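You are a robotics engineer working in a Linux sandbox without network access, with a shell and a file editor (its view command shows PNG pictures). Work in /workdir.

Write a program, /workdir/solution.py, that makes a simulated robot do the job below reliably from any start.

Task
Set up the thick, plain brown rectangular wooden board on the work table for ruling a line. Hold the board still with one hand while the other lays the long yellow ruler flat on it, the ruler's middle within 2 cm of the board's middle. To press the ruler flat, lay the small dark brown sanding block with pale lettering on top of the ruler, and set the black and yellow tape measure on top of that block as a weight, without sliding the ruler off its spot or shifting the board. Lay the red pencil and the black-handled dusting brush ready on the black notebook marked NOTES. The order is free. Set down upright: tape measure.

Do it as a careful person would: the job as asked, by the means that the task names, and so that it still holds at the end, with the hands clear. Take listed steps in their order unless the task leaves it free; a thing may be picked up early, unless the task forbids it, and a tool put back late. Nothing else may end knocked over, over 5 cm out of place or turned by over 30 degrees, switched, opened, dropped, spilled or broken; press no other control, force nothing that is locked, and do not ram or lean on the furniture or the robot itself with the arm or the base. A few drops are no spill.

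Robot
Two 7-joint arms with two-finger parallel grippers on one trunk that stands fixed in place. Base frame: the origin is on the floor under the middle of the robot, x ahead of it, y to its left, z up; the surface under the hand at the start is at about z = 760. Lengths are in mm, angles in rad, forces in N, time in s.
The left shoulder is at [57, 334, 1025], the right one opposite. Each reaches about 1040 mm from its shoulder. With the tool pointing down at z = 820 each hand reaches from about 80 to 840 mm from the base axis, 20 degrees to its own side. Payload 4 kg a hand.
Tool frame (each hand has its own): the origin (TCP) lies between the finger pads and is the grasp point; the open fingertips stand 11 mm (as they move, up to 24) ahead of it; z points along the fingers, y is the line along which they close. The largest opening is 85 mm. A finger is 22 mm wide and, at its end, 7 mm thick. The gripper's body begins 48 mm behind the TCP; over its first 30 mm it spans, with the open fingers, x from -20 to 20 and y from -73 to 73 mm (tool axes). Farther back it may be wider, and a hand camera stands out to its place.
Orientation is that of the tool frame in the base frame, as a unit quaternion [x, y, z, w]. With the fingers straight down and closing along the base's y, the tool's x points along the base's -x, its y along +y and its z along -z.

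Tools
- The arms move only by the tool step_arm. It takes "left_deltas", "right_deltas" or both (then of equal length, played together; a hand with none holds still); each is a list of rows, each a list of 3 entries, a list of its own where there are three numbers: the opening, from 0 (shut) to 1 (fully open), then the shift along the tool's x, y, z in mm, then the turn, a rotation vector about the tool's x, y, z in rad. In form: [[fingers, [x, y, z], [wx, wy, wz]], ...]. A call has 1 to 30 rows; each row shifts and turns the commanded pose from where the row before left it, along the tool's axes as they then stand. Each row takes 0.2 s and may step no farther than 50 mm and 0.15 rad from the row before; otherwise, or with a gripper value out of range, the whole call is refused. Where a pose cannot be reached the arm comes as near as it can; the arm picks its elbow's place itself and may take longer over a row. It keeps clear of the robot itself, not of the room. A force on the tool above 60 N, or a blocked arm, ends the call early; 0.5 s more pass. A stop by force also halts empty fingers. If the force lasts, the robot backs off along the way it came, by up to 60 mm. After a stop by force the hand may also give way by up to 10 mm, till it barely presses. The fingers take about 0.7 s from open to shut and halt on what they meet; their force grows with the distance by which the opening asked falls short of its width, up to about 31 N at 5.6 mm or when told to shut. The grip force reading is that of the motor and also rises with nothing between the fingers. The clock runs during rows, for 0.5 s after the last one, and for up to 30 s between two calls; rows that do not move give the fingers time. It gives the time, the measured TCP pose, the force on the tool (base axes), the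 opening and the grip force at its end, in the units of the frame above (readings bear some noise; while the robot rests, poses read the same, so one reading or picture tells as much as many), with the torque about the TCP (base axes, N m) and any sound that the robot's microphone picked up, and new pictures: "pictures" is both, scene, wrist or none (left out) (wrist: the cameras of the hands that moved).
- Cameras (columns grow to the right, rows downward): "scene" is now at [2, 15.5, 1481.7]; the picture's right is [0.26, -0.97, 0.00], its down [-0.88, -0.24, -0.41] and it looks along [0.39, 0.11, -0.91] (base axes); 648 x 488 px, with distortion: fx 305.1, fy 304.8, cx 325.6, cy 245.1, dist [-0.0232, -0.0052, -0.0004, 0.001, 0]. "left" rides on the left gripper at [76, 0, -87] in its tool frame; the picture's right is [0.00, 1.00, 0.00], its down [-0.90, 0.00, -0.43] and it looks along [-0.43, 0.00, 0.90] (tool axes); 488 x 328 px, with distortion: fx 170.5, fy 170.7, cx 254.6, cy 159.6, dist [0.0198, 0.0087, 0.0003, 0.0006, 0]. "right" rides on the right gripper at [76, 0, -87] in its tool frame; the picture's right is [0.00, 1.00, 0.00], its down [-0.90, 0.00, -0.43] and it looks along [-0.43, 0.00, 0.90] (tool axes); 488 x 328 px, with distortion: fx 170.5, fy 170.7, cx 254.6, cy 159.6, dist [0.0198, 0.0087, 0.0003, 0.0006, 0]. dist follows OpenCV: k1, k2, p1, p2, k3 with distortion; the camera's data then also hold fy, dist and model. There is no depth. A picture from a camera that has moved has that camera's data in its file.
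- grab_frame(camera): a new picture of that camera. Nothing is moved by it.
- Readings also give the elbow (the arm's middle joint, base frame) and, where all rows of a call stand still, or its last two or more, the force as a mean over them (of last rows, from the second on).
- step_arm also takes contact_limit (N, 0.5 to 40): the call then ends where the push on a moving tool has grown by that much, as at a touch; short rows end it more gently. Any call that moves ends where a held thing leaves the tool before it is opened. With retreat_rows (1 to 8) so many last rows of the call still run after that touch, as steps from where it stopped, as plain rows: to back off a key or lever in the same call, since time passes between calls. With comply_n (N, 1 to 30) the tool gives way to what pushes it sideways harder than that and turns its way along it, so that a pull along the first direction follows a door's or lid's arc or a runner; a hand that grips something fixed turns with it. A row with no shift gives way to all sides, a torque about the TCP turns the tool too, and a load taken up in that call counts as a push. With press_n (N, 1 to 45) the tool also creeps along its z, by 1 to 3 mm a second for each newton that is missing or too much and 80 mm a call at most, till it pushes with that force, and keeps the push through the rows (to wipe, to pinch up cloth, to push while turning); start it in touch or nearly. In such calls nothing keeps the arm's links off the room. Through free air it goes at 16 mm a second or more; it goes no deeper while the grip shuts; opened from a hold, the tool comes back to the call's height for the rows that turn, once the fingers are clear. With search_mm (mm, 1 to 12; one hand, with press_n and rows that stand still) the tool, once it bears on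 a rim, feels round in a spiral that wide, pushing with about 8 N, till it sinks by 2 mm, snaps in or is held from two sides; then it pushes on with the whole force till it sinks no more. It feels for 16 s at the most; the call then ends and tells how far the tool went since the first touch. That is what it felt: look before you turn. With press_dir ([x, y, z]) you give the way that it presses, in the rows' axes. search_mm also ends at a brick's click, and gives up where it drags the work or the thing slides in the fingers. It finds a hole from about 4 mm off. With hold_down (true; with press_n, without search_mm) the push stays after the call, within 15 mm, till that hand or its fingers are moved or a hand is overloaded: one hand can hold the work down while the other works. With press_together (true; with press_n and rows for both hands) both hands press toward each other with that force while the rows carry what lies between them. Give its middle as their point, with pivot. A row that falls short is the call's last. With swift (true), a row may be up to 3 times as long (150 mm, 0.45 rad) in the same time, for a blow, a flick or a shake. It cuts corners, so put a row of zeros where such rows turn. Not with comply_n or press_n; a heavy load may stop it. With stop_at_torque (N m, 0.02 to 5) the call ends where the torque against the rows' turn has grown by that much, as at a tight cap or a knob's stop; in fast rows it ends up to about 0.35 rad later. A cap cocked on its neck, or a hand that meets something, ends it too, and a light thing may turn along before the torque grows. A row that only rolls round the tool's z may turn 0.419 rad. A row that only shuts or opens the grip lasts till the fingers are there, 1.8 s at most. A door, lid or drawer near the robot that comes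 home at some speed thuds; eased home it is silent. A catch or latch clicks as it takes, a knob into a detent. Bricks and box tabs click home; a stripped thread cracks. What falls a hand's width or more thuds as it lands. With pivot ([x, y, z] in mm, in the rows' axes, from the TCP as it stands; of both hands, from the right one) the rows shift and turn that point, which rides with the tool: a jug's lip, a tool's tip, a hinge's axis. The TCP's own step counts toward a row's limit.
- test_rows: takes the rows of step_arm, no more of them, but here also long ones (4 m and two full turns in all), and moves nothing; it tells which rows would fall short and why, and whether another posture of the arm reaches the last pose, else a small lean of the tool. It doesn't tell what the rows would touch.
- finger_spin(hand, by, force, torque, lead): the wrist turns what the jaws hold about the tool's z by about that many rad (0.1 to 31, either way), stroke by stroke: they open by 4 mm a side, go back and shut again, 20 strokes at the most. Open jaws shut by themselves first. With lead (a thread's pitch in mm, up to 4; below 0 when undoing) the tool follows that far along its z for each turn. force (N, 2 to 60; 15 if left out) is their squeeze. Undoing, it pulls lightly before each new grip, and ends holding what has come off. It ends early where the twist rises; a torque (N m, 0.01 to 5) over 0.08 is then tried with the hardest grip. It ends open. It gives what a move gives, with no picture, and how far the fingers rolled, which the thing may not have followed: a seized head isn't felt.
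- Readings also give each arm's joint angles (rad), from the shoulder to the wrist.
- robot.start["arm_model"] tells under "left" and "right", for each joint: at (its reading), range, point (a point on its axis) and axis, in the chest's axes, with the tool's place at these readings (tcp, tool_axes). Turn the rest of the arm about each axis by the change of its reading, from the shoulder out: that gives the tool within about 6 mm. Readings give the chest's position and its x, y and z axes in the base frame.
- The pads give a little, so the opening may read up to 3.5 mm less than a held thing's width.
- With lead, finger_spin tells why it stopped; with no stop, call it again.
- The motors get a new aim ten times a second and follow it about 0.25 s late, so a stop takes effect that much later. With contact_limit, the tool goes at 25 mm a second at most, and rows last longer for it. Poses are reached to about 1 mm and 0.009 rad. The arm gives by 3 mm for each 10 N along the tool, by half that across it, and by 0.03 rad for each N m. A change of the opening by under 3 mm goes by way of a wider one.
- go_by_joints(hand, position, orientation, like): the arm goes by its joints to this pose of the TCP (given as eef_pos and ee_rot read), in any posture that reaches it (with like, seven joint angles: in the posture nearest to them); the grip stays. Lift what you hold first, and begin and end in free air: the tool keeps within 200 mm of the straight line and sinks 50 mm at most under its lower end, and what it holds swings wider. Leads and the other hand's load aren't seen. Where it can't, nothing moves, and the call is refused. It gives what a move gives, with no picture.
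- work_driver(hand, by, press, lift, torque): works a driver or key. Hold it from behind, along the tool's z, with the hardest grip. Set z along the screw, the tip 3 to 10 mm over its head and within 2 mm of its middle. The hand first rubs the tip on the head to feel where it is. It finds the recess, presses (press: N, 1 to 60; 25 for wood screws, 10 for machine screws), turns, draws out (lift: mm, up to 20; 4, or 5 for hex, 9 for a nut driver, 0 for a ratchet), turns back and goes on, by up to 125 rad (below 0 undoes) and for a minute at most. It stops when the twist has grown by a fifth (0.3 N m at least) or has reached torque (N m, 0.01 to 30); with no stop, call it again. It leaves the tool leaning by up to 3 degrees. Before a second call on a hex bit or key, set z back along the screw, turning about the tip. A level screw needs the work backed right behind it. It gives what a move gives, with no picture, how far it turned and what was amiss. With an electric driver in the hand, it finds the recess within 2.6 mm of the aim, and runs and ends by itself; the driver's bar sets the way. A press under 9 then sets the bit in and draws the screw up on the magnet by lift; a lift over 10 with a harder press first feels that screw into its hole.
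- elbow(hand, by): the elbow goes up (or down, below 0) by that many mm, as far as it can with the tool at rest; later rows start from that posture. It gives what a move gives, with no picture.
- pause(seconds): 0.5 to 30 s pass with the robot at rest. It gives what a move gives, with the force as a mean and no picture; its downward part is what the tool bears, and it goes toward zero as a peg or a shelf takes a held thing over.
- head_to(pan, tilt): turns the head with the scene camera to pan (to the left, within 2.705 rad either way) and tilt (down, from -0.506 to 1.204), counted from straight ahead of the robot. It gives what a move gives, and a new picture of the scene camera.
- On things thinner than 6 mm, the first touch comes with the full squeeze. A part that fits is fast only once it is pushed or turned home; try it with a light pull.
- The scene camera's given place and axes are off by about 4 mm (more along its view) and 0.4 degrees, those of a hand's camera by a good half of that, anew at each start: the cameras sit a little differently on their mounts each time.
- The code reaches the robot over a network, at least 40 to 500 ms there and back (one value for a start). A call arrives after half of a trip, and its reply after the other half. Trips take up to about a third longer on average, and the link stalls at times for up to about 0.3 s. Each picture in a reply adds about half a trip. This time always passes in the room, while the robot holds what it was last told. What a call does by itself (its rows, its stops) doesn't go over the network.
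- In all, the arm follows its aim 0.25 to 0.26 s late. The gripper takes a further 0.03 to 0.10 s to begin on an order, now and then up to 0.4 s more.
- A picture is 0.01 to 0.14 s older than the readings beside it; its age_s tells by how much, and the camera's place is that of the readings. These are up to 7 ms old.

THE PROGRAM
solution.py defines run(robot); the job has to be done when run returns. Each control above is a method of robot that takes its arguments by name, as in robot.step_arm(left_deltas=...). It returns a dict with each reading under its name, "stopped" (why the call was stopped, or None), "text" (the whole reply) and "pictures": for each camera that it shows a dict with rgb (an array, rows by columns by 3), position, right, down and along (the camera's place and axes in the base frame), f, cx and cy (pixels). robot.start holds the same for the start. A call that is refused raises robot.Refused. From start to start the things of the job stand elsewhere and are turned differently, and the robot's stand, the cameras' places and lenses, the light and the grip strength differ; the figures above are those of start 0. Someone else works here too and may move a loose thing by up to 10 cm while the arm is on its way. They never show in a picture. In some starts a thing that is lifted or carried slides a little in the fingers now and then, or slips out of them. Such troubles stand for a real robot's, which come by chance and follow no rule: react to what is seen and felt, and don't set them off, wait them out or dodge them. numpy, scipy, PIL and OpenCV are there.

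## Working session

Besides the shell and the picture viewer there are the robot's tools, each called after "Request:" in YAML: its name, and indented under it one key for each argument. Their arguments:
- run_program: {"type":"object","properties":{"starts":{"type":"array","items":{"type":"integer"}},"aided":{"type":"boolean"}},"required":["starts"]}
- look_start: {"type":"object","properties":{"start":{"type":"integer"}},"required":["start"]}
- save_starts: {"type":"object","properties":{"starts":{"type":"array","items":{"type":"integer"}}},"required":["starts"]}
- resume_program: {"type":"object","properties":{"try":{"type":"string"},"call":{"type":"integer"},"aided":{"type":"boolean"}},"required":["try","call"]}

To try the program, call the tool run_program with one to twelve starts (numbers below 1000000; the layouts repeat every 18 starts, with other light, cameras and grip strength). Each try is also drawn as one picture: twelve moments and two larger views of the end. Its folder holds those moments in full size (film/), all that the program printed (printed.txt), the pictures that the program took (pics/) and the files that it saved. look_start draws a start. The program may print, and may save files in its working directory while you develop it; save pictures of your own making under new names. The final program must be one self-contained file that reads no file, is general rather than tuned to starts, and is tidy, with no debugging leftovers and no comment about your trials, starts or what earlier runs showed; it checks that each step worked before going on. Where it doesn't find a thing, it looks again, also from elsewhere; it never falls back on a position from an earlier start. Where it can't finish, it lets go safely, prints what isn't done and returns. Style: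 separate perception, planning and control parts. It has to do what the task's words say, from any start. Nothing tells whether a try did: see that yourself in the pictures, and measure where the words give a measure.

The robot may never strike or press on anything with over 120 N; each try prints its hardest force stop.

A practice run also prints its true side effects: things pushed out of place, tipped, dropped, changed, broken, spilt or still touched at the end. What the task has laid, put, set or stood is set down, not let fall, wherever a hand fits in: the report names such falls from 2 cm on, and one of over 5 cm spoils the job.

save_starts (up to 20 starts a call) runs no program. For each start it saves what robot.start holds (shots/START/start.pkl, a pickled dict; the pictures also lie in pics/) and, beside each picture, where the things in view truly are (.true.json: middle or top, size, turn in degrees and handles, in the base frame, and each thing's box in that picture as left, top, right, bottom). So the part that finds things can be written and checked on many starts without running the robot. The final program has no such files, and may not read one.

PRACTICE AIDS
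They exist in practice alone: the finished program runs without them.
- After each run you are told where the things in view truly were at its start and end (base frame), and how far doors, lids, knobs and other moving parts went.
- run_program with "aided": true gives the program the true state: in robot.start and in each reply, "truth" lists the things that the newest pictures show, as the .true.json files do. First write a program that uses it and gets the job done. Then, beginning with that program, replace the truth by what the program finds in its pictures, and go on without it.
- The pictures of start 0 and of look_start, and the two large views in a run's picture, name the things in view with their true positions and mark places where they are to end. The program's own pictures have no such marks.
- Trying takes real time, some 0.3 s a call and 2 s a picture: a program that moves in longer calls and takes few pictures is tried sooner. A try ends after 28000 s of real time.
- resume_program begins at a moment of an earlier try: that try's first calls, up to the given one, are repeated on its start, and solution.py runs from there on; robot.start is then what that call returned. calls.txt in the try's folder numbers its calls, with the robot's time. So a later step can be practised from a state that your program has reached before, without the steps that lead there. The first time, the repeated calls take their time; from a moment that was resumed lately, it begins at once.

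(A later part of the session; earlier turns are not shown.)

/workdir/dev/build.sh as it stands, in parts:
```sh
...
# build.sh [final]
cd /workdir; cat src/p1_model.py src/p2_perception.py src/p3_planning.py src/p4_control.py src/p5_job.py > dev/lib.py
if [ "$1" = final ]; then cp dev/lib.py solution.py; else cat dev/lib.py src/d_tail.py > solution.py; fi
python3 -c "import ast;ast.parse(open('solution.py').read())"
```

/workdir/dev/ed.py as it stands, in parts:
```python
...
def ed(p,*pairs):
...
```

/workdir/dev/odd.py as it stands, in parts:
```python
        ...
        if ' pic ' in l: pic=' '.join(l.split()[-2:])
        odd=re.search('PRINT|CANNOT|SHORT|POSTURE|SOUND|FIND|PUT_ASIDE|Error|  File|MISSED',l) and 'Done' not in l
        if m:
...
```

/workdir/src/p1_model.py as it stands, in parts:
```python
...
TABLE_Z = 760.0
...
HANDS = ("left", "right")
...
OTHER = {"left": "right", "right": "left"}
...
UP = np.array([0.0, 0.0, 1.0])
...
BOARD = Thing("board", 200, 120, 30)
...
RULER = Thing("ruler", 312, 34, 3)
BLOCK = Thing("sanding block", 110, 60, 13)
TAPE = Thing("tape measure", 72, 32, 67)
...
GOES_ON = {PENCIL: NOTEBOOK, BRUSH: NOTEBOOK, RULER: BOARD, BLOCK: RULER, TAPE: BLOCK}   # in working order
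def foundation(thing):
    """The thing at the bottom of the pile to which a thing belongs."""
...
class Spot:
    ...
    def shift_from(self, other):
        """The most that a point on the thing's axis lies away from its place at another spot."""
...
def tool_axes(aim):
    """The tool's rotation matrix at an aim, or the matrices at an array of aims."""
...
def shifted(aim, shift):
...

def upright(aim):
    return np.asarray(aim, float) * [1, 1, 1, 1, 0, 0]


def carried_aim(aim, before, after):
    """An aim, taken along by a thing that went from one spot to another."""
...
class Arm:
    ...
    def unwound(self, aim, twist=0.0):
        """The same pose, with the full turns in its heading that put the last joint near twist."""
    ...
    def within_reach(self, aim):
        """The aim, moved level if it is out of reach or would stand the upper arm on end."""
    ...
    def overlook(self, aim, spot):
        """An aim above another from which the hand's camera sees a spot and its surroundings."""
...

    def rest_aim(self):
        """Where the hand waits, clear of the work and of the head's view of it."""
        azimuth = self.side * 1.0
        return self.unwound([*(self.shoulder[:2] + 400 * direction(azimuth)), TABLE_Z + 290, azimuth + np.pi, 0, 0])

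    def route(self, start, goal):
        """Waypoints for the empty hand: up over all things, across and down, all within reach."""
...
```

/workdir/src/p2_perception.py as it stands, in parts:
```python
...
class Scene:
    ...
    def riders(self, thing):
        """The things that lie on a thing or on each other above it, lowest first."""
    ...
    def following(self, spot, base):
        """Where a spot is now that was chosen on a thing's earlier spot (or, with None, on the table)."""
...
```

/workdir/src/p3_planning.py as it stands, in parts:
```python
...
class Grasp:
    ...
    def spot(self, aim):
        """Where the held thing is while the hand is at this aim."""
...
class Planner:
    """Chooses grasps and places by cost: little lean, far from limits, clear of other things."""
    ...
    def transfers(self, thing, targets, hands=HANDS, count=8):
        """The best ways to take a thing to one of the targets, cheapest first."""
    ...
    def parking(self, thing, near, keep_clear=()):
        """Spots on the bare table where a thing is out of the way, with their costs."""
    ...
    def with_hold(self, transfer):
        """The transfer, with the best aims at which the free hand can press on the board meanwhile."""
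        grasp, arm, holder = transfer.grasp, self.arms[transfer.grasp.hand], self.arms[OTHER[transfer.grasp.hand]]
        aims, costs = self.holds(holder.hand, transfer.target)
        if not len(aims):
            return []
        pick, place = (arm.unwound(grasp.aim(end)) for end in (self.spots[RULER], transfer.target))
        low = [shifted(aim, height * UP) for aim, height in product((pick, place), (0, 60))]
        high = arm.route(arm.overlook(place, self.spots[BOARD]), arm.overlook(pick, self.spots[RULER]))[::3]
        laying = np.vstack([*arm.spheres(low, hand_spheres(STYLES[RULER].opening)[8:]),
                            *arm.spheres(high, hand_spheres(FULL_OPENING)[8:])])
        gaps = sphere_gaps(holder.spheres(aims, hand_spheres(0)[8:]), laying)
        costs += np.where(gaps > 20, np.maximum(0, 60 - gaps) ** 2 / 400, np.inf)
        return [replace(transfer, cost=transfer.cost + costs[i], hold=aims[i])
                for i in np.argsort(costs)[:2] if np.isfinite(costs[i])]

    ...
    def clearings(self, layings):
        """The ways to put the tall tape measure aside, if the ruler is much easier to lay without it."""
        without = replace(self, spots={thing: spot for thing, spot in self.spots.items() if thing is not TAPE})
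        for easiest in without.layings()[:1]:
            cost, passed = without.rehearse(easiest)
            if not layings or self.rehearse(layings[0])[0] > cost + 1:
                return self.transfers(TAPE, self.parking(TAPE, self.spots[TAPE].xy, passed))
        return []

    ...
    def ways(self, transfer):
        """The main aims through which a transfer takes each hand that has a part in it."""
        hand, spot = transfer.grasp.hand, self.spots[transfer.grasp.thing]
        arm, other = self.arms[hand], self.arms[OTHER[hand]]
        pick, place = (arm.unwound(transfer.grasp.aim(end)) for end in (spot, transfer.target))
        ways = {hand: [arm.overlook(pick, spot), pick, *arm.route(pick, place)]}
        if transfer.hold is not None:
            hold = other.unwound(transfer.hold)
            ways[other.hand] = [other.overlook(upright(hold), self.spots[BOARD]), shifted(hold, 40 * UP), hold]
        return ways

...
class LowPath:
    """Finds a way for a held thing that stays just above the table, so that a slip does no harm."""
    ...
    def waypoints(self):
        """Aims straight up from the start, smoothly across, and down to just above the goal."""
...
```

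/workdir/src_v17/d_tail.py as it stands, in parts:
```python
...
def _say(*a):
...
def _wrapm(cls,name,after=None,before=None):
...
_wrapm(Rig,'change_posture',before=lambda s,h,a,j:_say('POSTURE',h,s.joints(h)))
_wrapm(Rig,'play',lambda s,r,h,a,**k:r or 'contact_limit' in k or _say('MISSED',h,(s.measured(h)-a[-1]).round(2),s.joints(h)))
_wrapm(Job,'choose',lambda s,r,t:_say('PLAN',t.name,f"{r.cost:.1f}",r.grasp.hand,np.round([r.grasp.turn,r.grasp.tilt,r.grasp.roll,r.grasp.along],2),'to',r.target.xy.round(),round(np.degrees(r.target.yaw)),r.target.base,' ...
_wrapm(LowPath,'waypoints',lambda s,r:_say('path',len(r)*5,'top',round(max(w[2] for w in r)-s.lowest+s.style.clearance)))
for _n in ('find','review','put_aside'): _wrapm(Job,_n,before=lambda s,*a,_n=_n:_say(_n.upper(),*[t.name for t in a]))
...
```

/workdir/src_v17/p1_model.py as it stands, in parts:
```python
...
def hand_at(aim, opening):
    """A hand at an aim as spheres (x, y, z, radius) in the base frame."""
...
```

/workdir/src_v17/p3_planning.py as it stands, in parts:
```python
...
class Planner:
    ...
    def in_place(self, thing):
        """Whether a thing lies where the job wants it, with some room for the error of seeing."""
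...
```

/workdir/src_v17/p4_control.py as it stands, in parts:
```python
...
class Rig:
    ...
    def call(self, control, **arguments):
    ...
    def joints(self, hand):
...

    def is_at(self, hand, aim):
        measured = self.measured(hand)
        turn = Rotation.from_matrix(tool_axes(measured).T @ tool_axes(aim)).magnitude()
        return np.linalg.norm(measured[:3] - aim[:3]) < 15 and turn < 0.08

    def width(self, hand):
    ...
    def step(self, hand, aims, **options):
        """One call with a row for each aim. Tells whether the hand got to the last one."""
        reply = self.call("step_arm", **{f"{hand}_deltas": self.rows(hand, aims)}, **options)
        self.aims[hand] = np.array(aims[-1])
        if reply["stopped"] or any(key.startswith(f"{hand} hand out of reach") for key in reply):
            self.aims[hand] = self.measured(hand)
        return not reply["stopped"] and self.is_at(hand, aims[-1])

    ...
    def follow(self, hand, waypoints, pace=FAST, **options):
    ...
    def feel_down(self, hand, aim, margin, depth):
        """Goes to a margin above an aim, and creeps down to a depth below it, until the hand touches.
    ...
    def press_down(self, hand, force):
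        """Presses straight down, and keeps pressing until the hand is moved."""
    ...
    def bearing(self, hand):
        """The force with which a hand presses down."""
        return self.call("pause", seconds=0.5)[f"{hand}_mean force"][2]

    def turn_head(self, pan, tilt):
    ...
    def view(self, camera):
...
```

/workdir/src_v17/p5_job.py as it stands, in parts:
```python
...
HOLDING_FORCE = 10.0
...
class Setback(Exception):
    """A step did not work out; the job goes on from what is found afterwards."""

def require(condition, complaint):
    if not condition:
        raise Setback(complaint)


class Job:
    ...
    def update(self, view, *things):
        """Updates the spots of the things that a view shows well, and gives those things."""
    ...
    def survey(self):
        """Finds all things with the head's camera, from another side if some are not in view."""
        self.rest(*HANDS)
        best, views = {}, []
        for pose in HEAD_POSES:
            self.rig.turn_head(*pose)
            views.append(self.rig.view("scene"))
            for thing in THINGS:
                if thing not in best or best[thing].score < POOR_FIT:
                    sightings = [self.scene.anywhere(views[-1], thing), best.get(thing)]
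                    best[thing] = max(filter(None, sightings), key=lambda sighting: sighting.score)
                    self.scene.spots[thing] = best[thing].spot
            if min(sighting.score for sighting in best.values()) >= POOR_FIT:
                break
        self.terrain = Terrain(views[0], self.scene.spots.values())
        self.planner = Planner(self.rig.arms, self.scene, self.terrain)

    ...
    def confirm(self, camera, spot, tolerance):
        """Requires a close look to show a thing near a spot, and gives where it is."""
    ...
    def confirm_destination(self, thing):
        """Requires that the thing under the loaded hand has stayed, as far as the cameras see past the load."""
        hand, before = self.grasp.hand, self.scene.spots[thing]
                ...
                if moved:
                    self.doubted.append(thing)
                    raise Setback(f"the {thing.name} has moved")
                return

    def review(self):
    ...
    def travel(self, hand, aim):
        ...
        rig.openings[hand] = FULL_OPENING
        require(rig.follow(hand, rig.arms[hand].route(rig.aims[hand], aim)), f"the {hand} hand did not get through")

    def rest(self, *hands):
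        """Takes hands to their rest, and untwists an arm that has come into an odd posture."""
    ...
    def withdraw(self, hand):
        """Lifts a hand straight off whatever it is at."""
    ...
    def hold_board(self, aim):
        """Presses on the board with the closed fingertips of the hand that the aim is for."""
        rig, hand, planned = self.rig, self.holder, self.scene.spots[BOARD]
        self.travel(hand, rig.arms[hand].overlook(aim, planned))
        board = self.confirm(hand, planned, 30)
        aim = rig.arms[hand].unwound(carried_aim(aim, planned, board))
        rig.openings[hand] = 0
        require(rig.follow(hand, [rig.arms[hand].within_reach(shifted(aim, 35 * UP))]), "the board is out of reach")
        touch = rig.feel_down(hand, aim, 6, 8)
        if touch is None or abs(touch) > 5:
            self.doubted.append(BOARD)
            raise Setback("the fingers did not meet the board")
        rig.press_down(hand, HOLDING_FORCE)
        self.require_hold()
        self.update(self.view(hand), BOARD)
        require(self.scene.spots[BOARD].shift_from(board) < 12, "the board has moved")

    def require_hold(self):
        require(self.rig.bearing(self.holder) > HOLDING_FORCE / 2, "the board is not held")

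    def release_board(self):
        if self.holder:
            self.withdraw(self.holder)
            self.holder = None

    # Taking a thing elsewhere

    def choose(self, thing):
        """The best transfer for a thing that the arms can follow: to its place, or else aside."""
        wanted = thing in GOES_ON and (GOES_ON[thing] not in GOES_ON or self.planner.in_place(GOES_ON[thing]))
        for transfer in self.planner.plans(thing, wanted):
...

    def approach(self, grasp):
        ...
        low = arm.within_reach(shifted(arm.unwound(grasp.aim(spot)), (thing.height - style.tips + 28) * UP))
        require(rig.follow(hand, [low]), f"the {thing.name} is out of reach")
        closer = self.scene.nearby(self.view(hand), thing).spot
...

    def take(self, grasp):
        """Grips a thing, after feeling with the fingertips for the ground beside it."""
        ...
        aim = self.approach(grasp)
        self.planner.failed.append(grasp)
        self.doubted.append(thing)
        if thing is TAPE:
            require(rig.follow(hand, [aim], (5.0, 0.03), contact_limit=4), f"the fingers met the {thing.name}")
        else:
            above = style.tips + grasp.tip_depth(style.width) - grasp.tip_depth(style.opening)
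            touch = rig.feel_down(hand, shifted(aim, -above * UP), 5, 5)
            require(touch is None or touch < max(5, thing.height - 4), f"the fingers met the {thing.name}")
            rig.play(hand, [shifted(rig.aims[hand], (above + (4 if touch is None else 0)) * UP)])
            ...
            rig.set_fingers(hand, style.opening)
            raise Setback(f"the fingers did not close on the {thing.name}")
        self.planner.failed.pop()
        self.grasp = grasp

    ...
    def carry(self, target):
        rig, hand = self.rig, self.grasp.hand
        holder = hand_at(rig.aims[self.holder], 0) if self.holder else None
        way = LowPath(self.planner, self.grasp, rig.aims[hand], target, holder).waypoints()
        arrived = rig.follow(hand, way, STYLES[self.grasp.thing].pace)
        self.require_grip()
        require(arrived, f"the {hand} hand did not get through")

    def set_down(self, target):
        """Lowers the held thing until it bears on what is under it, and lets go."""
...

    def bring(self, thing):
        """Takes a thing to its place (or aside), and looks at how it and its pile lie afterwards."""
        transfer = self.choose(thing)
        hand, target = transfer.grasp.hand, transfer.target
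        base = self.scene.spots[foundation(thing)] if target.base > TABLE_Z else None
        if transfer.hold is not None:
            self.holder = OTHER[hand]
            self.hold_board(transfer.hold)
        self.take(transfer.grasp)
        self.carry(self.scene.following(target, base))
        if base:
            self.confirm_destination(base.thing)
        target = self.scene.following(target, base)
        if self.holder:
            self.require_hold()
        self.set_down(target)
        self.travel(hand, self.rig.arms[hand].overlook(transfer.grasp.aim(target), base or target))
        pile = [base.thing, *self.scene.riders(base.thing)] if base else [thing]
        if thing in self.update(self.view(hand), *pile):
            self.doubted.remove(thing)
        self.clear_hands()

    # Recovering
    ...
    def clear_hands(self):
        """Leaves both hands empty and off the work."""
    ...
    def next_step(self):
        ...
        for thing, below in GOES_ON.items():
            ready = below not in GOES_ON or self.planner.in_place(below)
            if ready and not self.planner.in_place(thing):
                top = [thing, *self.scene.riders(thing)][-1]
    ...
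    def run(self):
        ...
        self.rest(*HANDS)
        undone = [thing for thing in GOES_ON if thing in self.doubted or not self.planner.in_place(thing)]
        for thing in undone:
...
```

View /workdir/view/a.png

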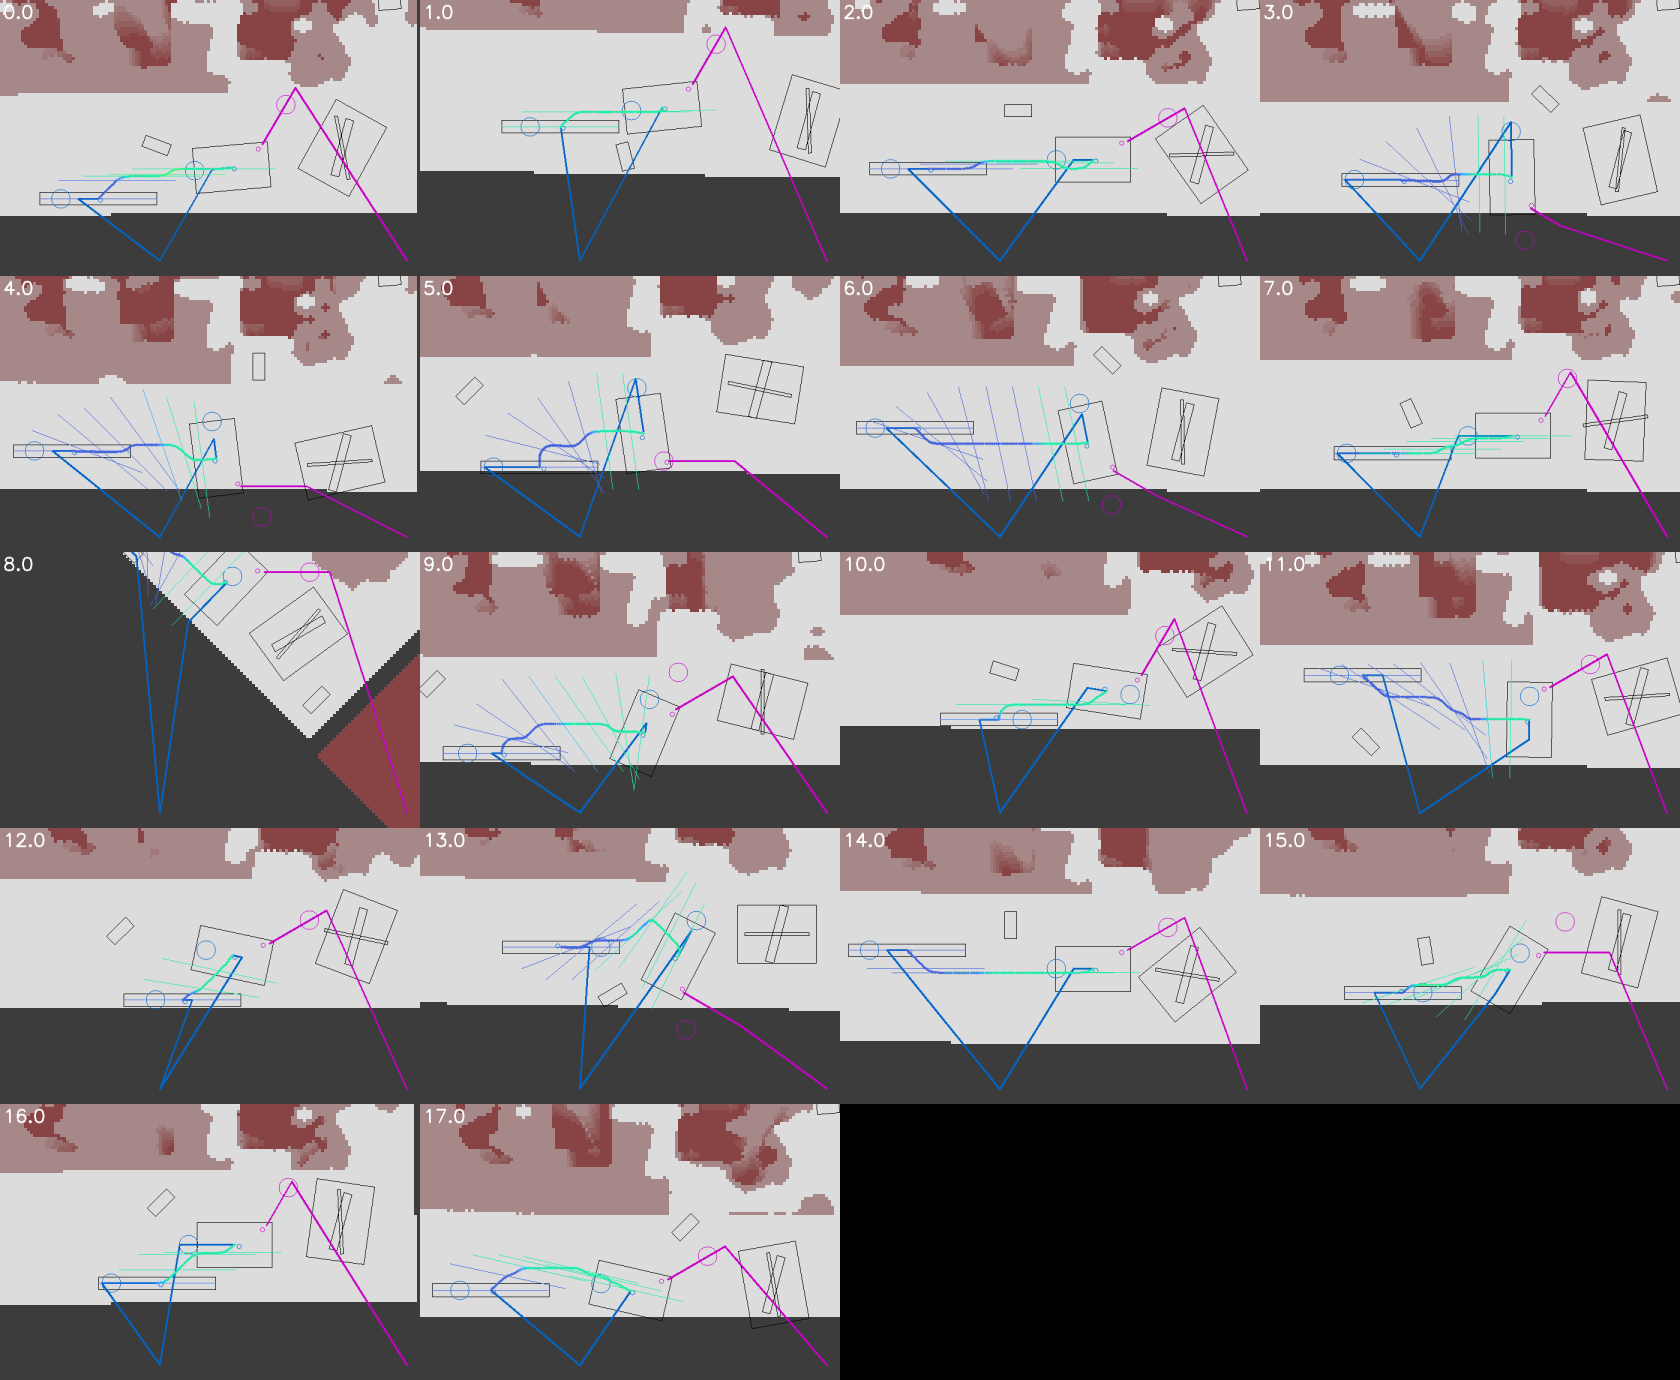

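```bash
cd /workdir; python3 - <<'E'
import sys; sys.path.insert(0,'dev')
from ed import ed
ed('p1_model.py','''def upright(aim):
    return np.asarray(aim, float) * [1, 1, 1, 1, 0, 0]


''','',
'''    def rest_aim(self):''','''    def plumb_overlook(self, heading, spot):
        """The like, straight over the spot's middle."""
        return self.overlook([*spot.xy, spot.top + 20, heading, 0, 0], spot)

    def rest_aim(self):''')
ed('p3_planning.py',
'other.overlook(upright(hold), self.spots[BOARD])','other.plumb_overlook(hold[3], self.spots[BOARD])',
'''        high = arm.route(arm.overlook(place, self.spots[BOARD]), arm.overlook(pick, self.spots[RULER]))[::3]
''','''        high = [aim for goal in (arm.overlook(pick, self.spots[RULER]), arm.rest_aim())
                for aim in arm.route(arm.overlook(place, self.spots[BOARD]), goal)[:9:2]]
''',
'''                return self.transfers(TAPE, self.parking(TAPE, self.spots[TAPE].xy, passed))
''','''                block = self.spots[BLOCK]
                passed += [replace(block, xy=xy) for xy in np.linspace(block.xy, easiest.target.xy, 10)]
                return self.transfers(TAPE, self.parking(TAPE, self.spots[TAPE].xy, passed))
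''')
ed('p4_control.py',
'''    def is_at(self, hand, aim):
        measured = self.measured(hand)
        turn = Rotation.from_matrix(tool_axes(measured).T @ tool_axes(aim)).magnitude()
        return np.linalg.norm(measured[:3] - aim[:3]) < 15 and turn < 0.08
''','''    def is_at(self, hand, aim, tolerance=15.0):
        measured = self.measured(hand)
        turn = Rotation.from_matrix(tool_axes(measured).T @ tool_axes(aim)).magnitude()
        return max(np.linalg.norm(measured[:3] - aim[:3]), 200 * turn) < tolerance
''',
'''        if reply["stopped"] or any(key.startswith(f"{hand} hand out of reach") for key in reply):
            self.aims[hand] = self.measured(hand)
''','''        cut_short = reply["stopped"] or any(key.startswith(f"{hand} hand out of reach") for key in reply)
        for either in HANDS:
            if (cut_short and either == hand) or not self.is_at(either, self.aims[either], 6.0):
                self.aims[either] = self.measured(either)
''',
'''        return self.call("pause", seconds=0.5)[f"{hand}_mean force"][2]
''','''        return self.reading[f"{hand}_contact_force"][2]
''')
ed('p5_job.py',
'''def require(condition, complaint):
    if not condition:
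        raise Setback(complaint)
''','''class Blocked(Setback):
    """A hand did not get where it should, which speaks against trying the same plan again."""


def require(condition, complaint, setback=Setback):
    if not condition:
        raise setback(complaint)
''',
'Planner(self.rig.arms, self.scene, self.terrain)','Planner(self.rig.arms, self.scene.spots, self.terrain)',
'''        require(rig.follow(hand, rig.arms[hand].route(rig.aims[hand], aim)), f"the {hand} hand did not get through")
''','''        arrived = rig.follow(hand, rig.arms[hand].route(rig.aims[hand], aim))
        require(arrived, f"the {hand} hand did not get through", Blocked)
''',
'''        rig, hand, planned = self.rig, self.holder, self.scene.spots[BOARD]
        self.travel(hand, rig.arms[hand].overlook(aim, planned))
        board = self.confirm(hand, planned, 30)
        aim = rig.arms[hand].unwound(carried_aim(aim, planned, board))
        rig.openings[hand] = 0
        require(rig.follow(hand, [rig.arms[hand].within_reach(shifted(aim, 35 * UP))]), "the board is out of reach")
        touch = rig.feel_down(hand, aim, 6, 8)
        if touch is None or abs(touch) > 5:
            self.doubted.append(BOARD)
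            raise Setback("the fingers did not meet the board")
        rig.press_down(hand, HOLDING_FORCE)
        self.require_hold()
        self.update(self.view(hand), BOARD)
        require(self.scene.spots[BOARD].shift_from(board) < 12, "the board has moved")

    def require_hold(self):
        require(self.rig.bearing(self.holder) > HOLDING_FORCE / 2, "the board is not held")

    def release_board(self):
        if self.holder:
            self.withdraw(self.holder)
            self.holder = None
''','''        rig, hand, planned = self.rig, self.holder, self.scene.spots[BOARD]
        arm = rig.arms[hand]
        self.travel(hand, arm.plumb_overlook(aim[3], planned))
        aim = arm.unwound(carried_aim(aim, planned, self.confirm(hand, planned, 30)))
        rig.openings[hand] = 0
        way = [arm.within_reach(shifted(aim, height * UP)) for height in (80, 35)]
        require(rig.follow(hand, way), "the board is out of reach", Blocked)
        touch = rig.feel_down(hand, aim, 6, 8)
        if touch is None or abs(touch) > 5:
            self.doubted.append(BOARD)
            raise Blocked("the fingers did not meet the board")
        rig.press_down(hand, HOLDING_FORCE)
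        self.require_hold()

    def require_hold(self):
        require(self.rig.bearing(self.holder) > HOLDING_FORCE / 2, "the board is not held", Blocked)

    def release_board(self):
        """Lets go of the board, after the other hand has made room."""
        if self.holder:
            self.rest(OTHER[self.holder])
            self.withdraw(self.holder)
            self.holder = None
''',
'self.planner.in_place(GOES_ON[thing]))','self.scene.in_place(GOES_ON[thing]))',
'''f"the {thing.name} is out of reach")''','''f"the {thing.name} is out of reach", Blocked)''',
'''        self.planner.failed.append(grasp)
        self.doubted.append(thing)
        if thing is TAPE:
            require(rig.follow(hand, [aim], (5.0, 0.03), contact_limit=4), f"the fingers met the {thing.name}")
''','''        self.doubted.append(thing)
        if thing is TAPE:
            require(rig.follow(hand, [aim], (5.0, 0.03), contact_limit=4), f"the fingers met the {thing.name}", Blocked)
''',
'''thing.height - 4), f"the fingers met the {thing.name}")''','''thing.height - 4), f"the fingers met the {thing.name}", Blocked)''',
'''            raise Setback(f"the fingers did not close on the {thing.name}")
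        self.planner.failed.pop()
''','''            raise Blocked(f"the fingers did not close on the {thing.name}")
''',
'''        holder = hand_at(rig.aims[self.holder], 0) if self.holder else None
        way = LowPath(self.planner, self.grasp, rig.aims[hand], target, holder).waypoints()
''','''        way = LowPath(self.planner, self.grasp, rig.aims[hand], target, rig.aims.get(self.holder)).waypoints()
''',
'''        require(arrived, f"the {hand} hand did not get through")

    def set_down''','''        require(arrived, f"the {hand} hand did not get through", Blocked)

    def set_down''',
'''    def bring(self, thing):
        """Takes a thing to its place (or aside), and looks at how it and its pile lie afterwards."""
        transfer = self.choose(thing)
        hand, target = transfer.grasp.hand, transfer.target
        base = self.scene.spots[foundation(thing)] if target.base > TABLE_Z else None
        if transfer.hold is not None:
            self.holder = OTHER[hand]
            self.hold_board(transfer.hold)
        self.take(transfer.grasp)
        self.carry(self.scene.following(target, base))
        if base:
            self.confirm_destination(base.thing)
        target = self.scene.following(target, base)
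        if self.holder:
            self.require_hold()
        self.set_down(target)
        self.travel(hand, self.rig.arms[hand].overlook(transfer.grasp.aim(target), base or target))
        pile = [base.thing, *self.scene.riders(base.thing)] if base else [thing]
        if thing in self.update(self.view(hand), *pile):
            self.doubted.remove(thing)
        self.clear_hands()
''','''    def perform(self, transfer):
        """Carries out a transfer, and looks at how the thing and its pile lie afterwards."""
        grasp, arm = transfer.grasp, self.rig.arms[transfer.grasp.hand]
        base = self.scene.spots[foundation(grasp.thing)] if transfer.target.base > TABLE_Z else None
        target = partial(self.scene.following, transfer.target, base)
        if transfer.hold is not None:
            self.holder = OTHER[grasp.hand]
            self.hold_board(transfer.hold)
            self.travel(grasp.hand, arm.overlook(grasp.aim(target()), base))
            self.confirm(grasp.hand, self.scene.spots[BOARD], 20)
        self.take(grasp)
        self.carry(target())
        if self.holder:
            self.require_hold()
        elif base:
            self.confirm_destination(base.thing)
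        self.set_down(target())
        self.travel(grasp.hand, arm.overlook(grasp.aim(target()), base or target()))
        pile = [base.thing, *self.scene.riders(base.thing)] if base else [grasp.thing]
        if grasp.thing in self.update(self.view(grasp.hand), *pile):
            self.doubted.remove(grasp.thing)

    def bring(self, thing):
        """Gets a thing to its place, or one step nearer to that."""
        transfer = self.choose(thing)
        try:
            self.perform(transfer)
        except Blocked:
            self.planner.failed.append(transfer)
            raise
        self.clear_hands()
''',
'or self.planner.in_place(below)','or self.scene.in_place(below)',
'ready and not self.planner.in_place(thing)','ready and not self.scene.in_place(thing)',
'or not self.planner.in_place(thing)]','or not self.scene.in_place(thing)]')
ed('d_tail.py',"_wrapm(Job,'choose',lambda s,r,t:_say('PLAN',t.name,","_wrapm(Job,'choose',lambda s,r,t:_say('PLAN',r.grasp.thing.name,",
"_wrapm(LowPath,'waypoints',lambda s,r:_say(","_wrapm(LowPath,'waypoints',lambda s,r:_ST['job'].grasp and _say(",
"_wrapm(Rig,'play',","""def _dev(s,r,h,a,**k):
    if r and not s.is_at(h,a[-1],4): _say('DEV',h,(s.measured(h)-a[-1]).round(3),s.joints(h))
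    if abs(s.joints(h)[2])>1.3: _say('ODD',h,s.joints(h))
_wrapm(Rig,'step',_dev)
_wrapm(Rig,'play',""")
E
sed -i "s/PRINT|CANNOT|SHORT/PRINT|DEV|ODD|STOP|CANNOT|SHORT/" dev/odd.py; dev/build.sh; grep -n "hand_at" src/p*.py; python3 dev/ev_hold.py 0 3 4 6 8 17
```

```text
   tape [212. 235.] -> [412. 595.] l c2.7 tilt 0.32 h20 3 0 [283.  84.] c2.7 l [0.   0.48 0.  ] askew 0 [5.76 0.   0.3 ] h45 len 450 4.1+3.4s
   tape [395. 425.] -> [395. 785.] l c2.1 tilt 0.00 h17 4 0 [269. 179.] c2.4 l [0.   0.16 0.  ] askew 0 [0.  0.  0.6] h45 len 540 3.6+3.1s
   tape [331. 243.] -> [251. 683.] l c3.2 tilt 0.00 h20 6 0 [312.  95.] c2.5 l [0.   0.24 0.  ] askew 0 [5.76 0.   0.45] h45 len 600 4.3+3.4s
   tape [682. 312.] -> [362. -88.] l c3.0 tilt 0.00 h47 8 0 [674. 152.] c1.9 l [ 0.   -0.48  0.  ] askew 0 [1.57 0.6  0.  ] h45 len 540 2.6+2.2s
   tape [347. 408.] -> [387. 768.] l c2.2 tilt 0.00 h17 17 0 [258. 194.] c1.5 l [0. 0. 0.] askew 0 [2.09 0.6  0.  ] h46 len 445 3.6+2.7s
```

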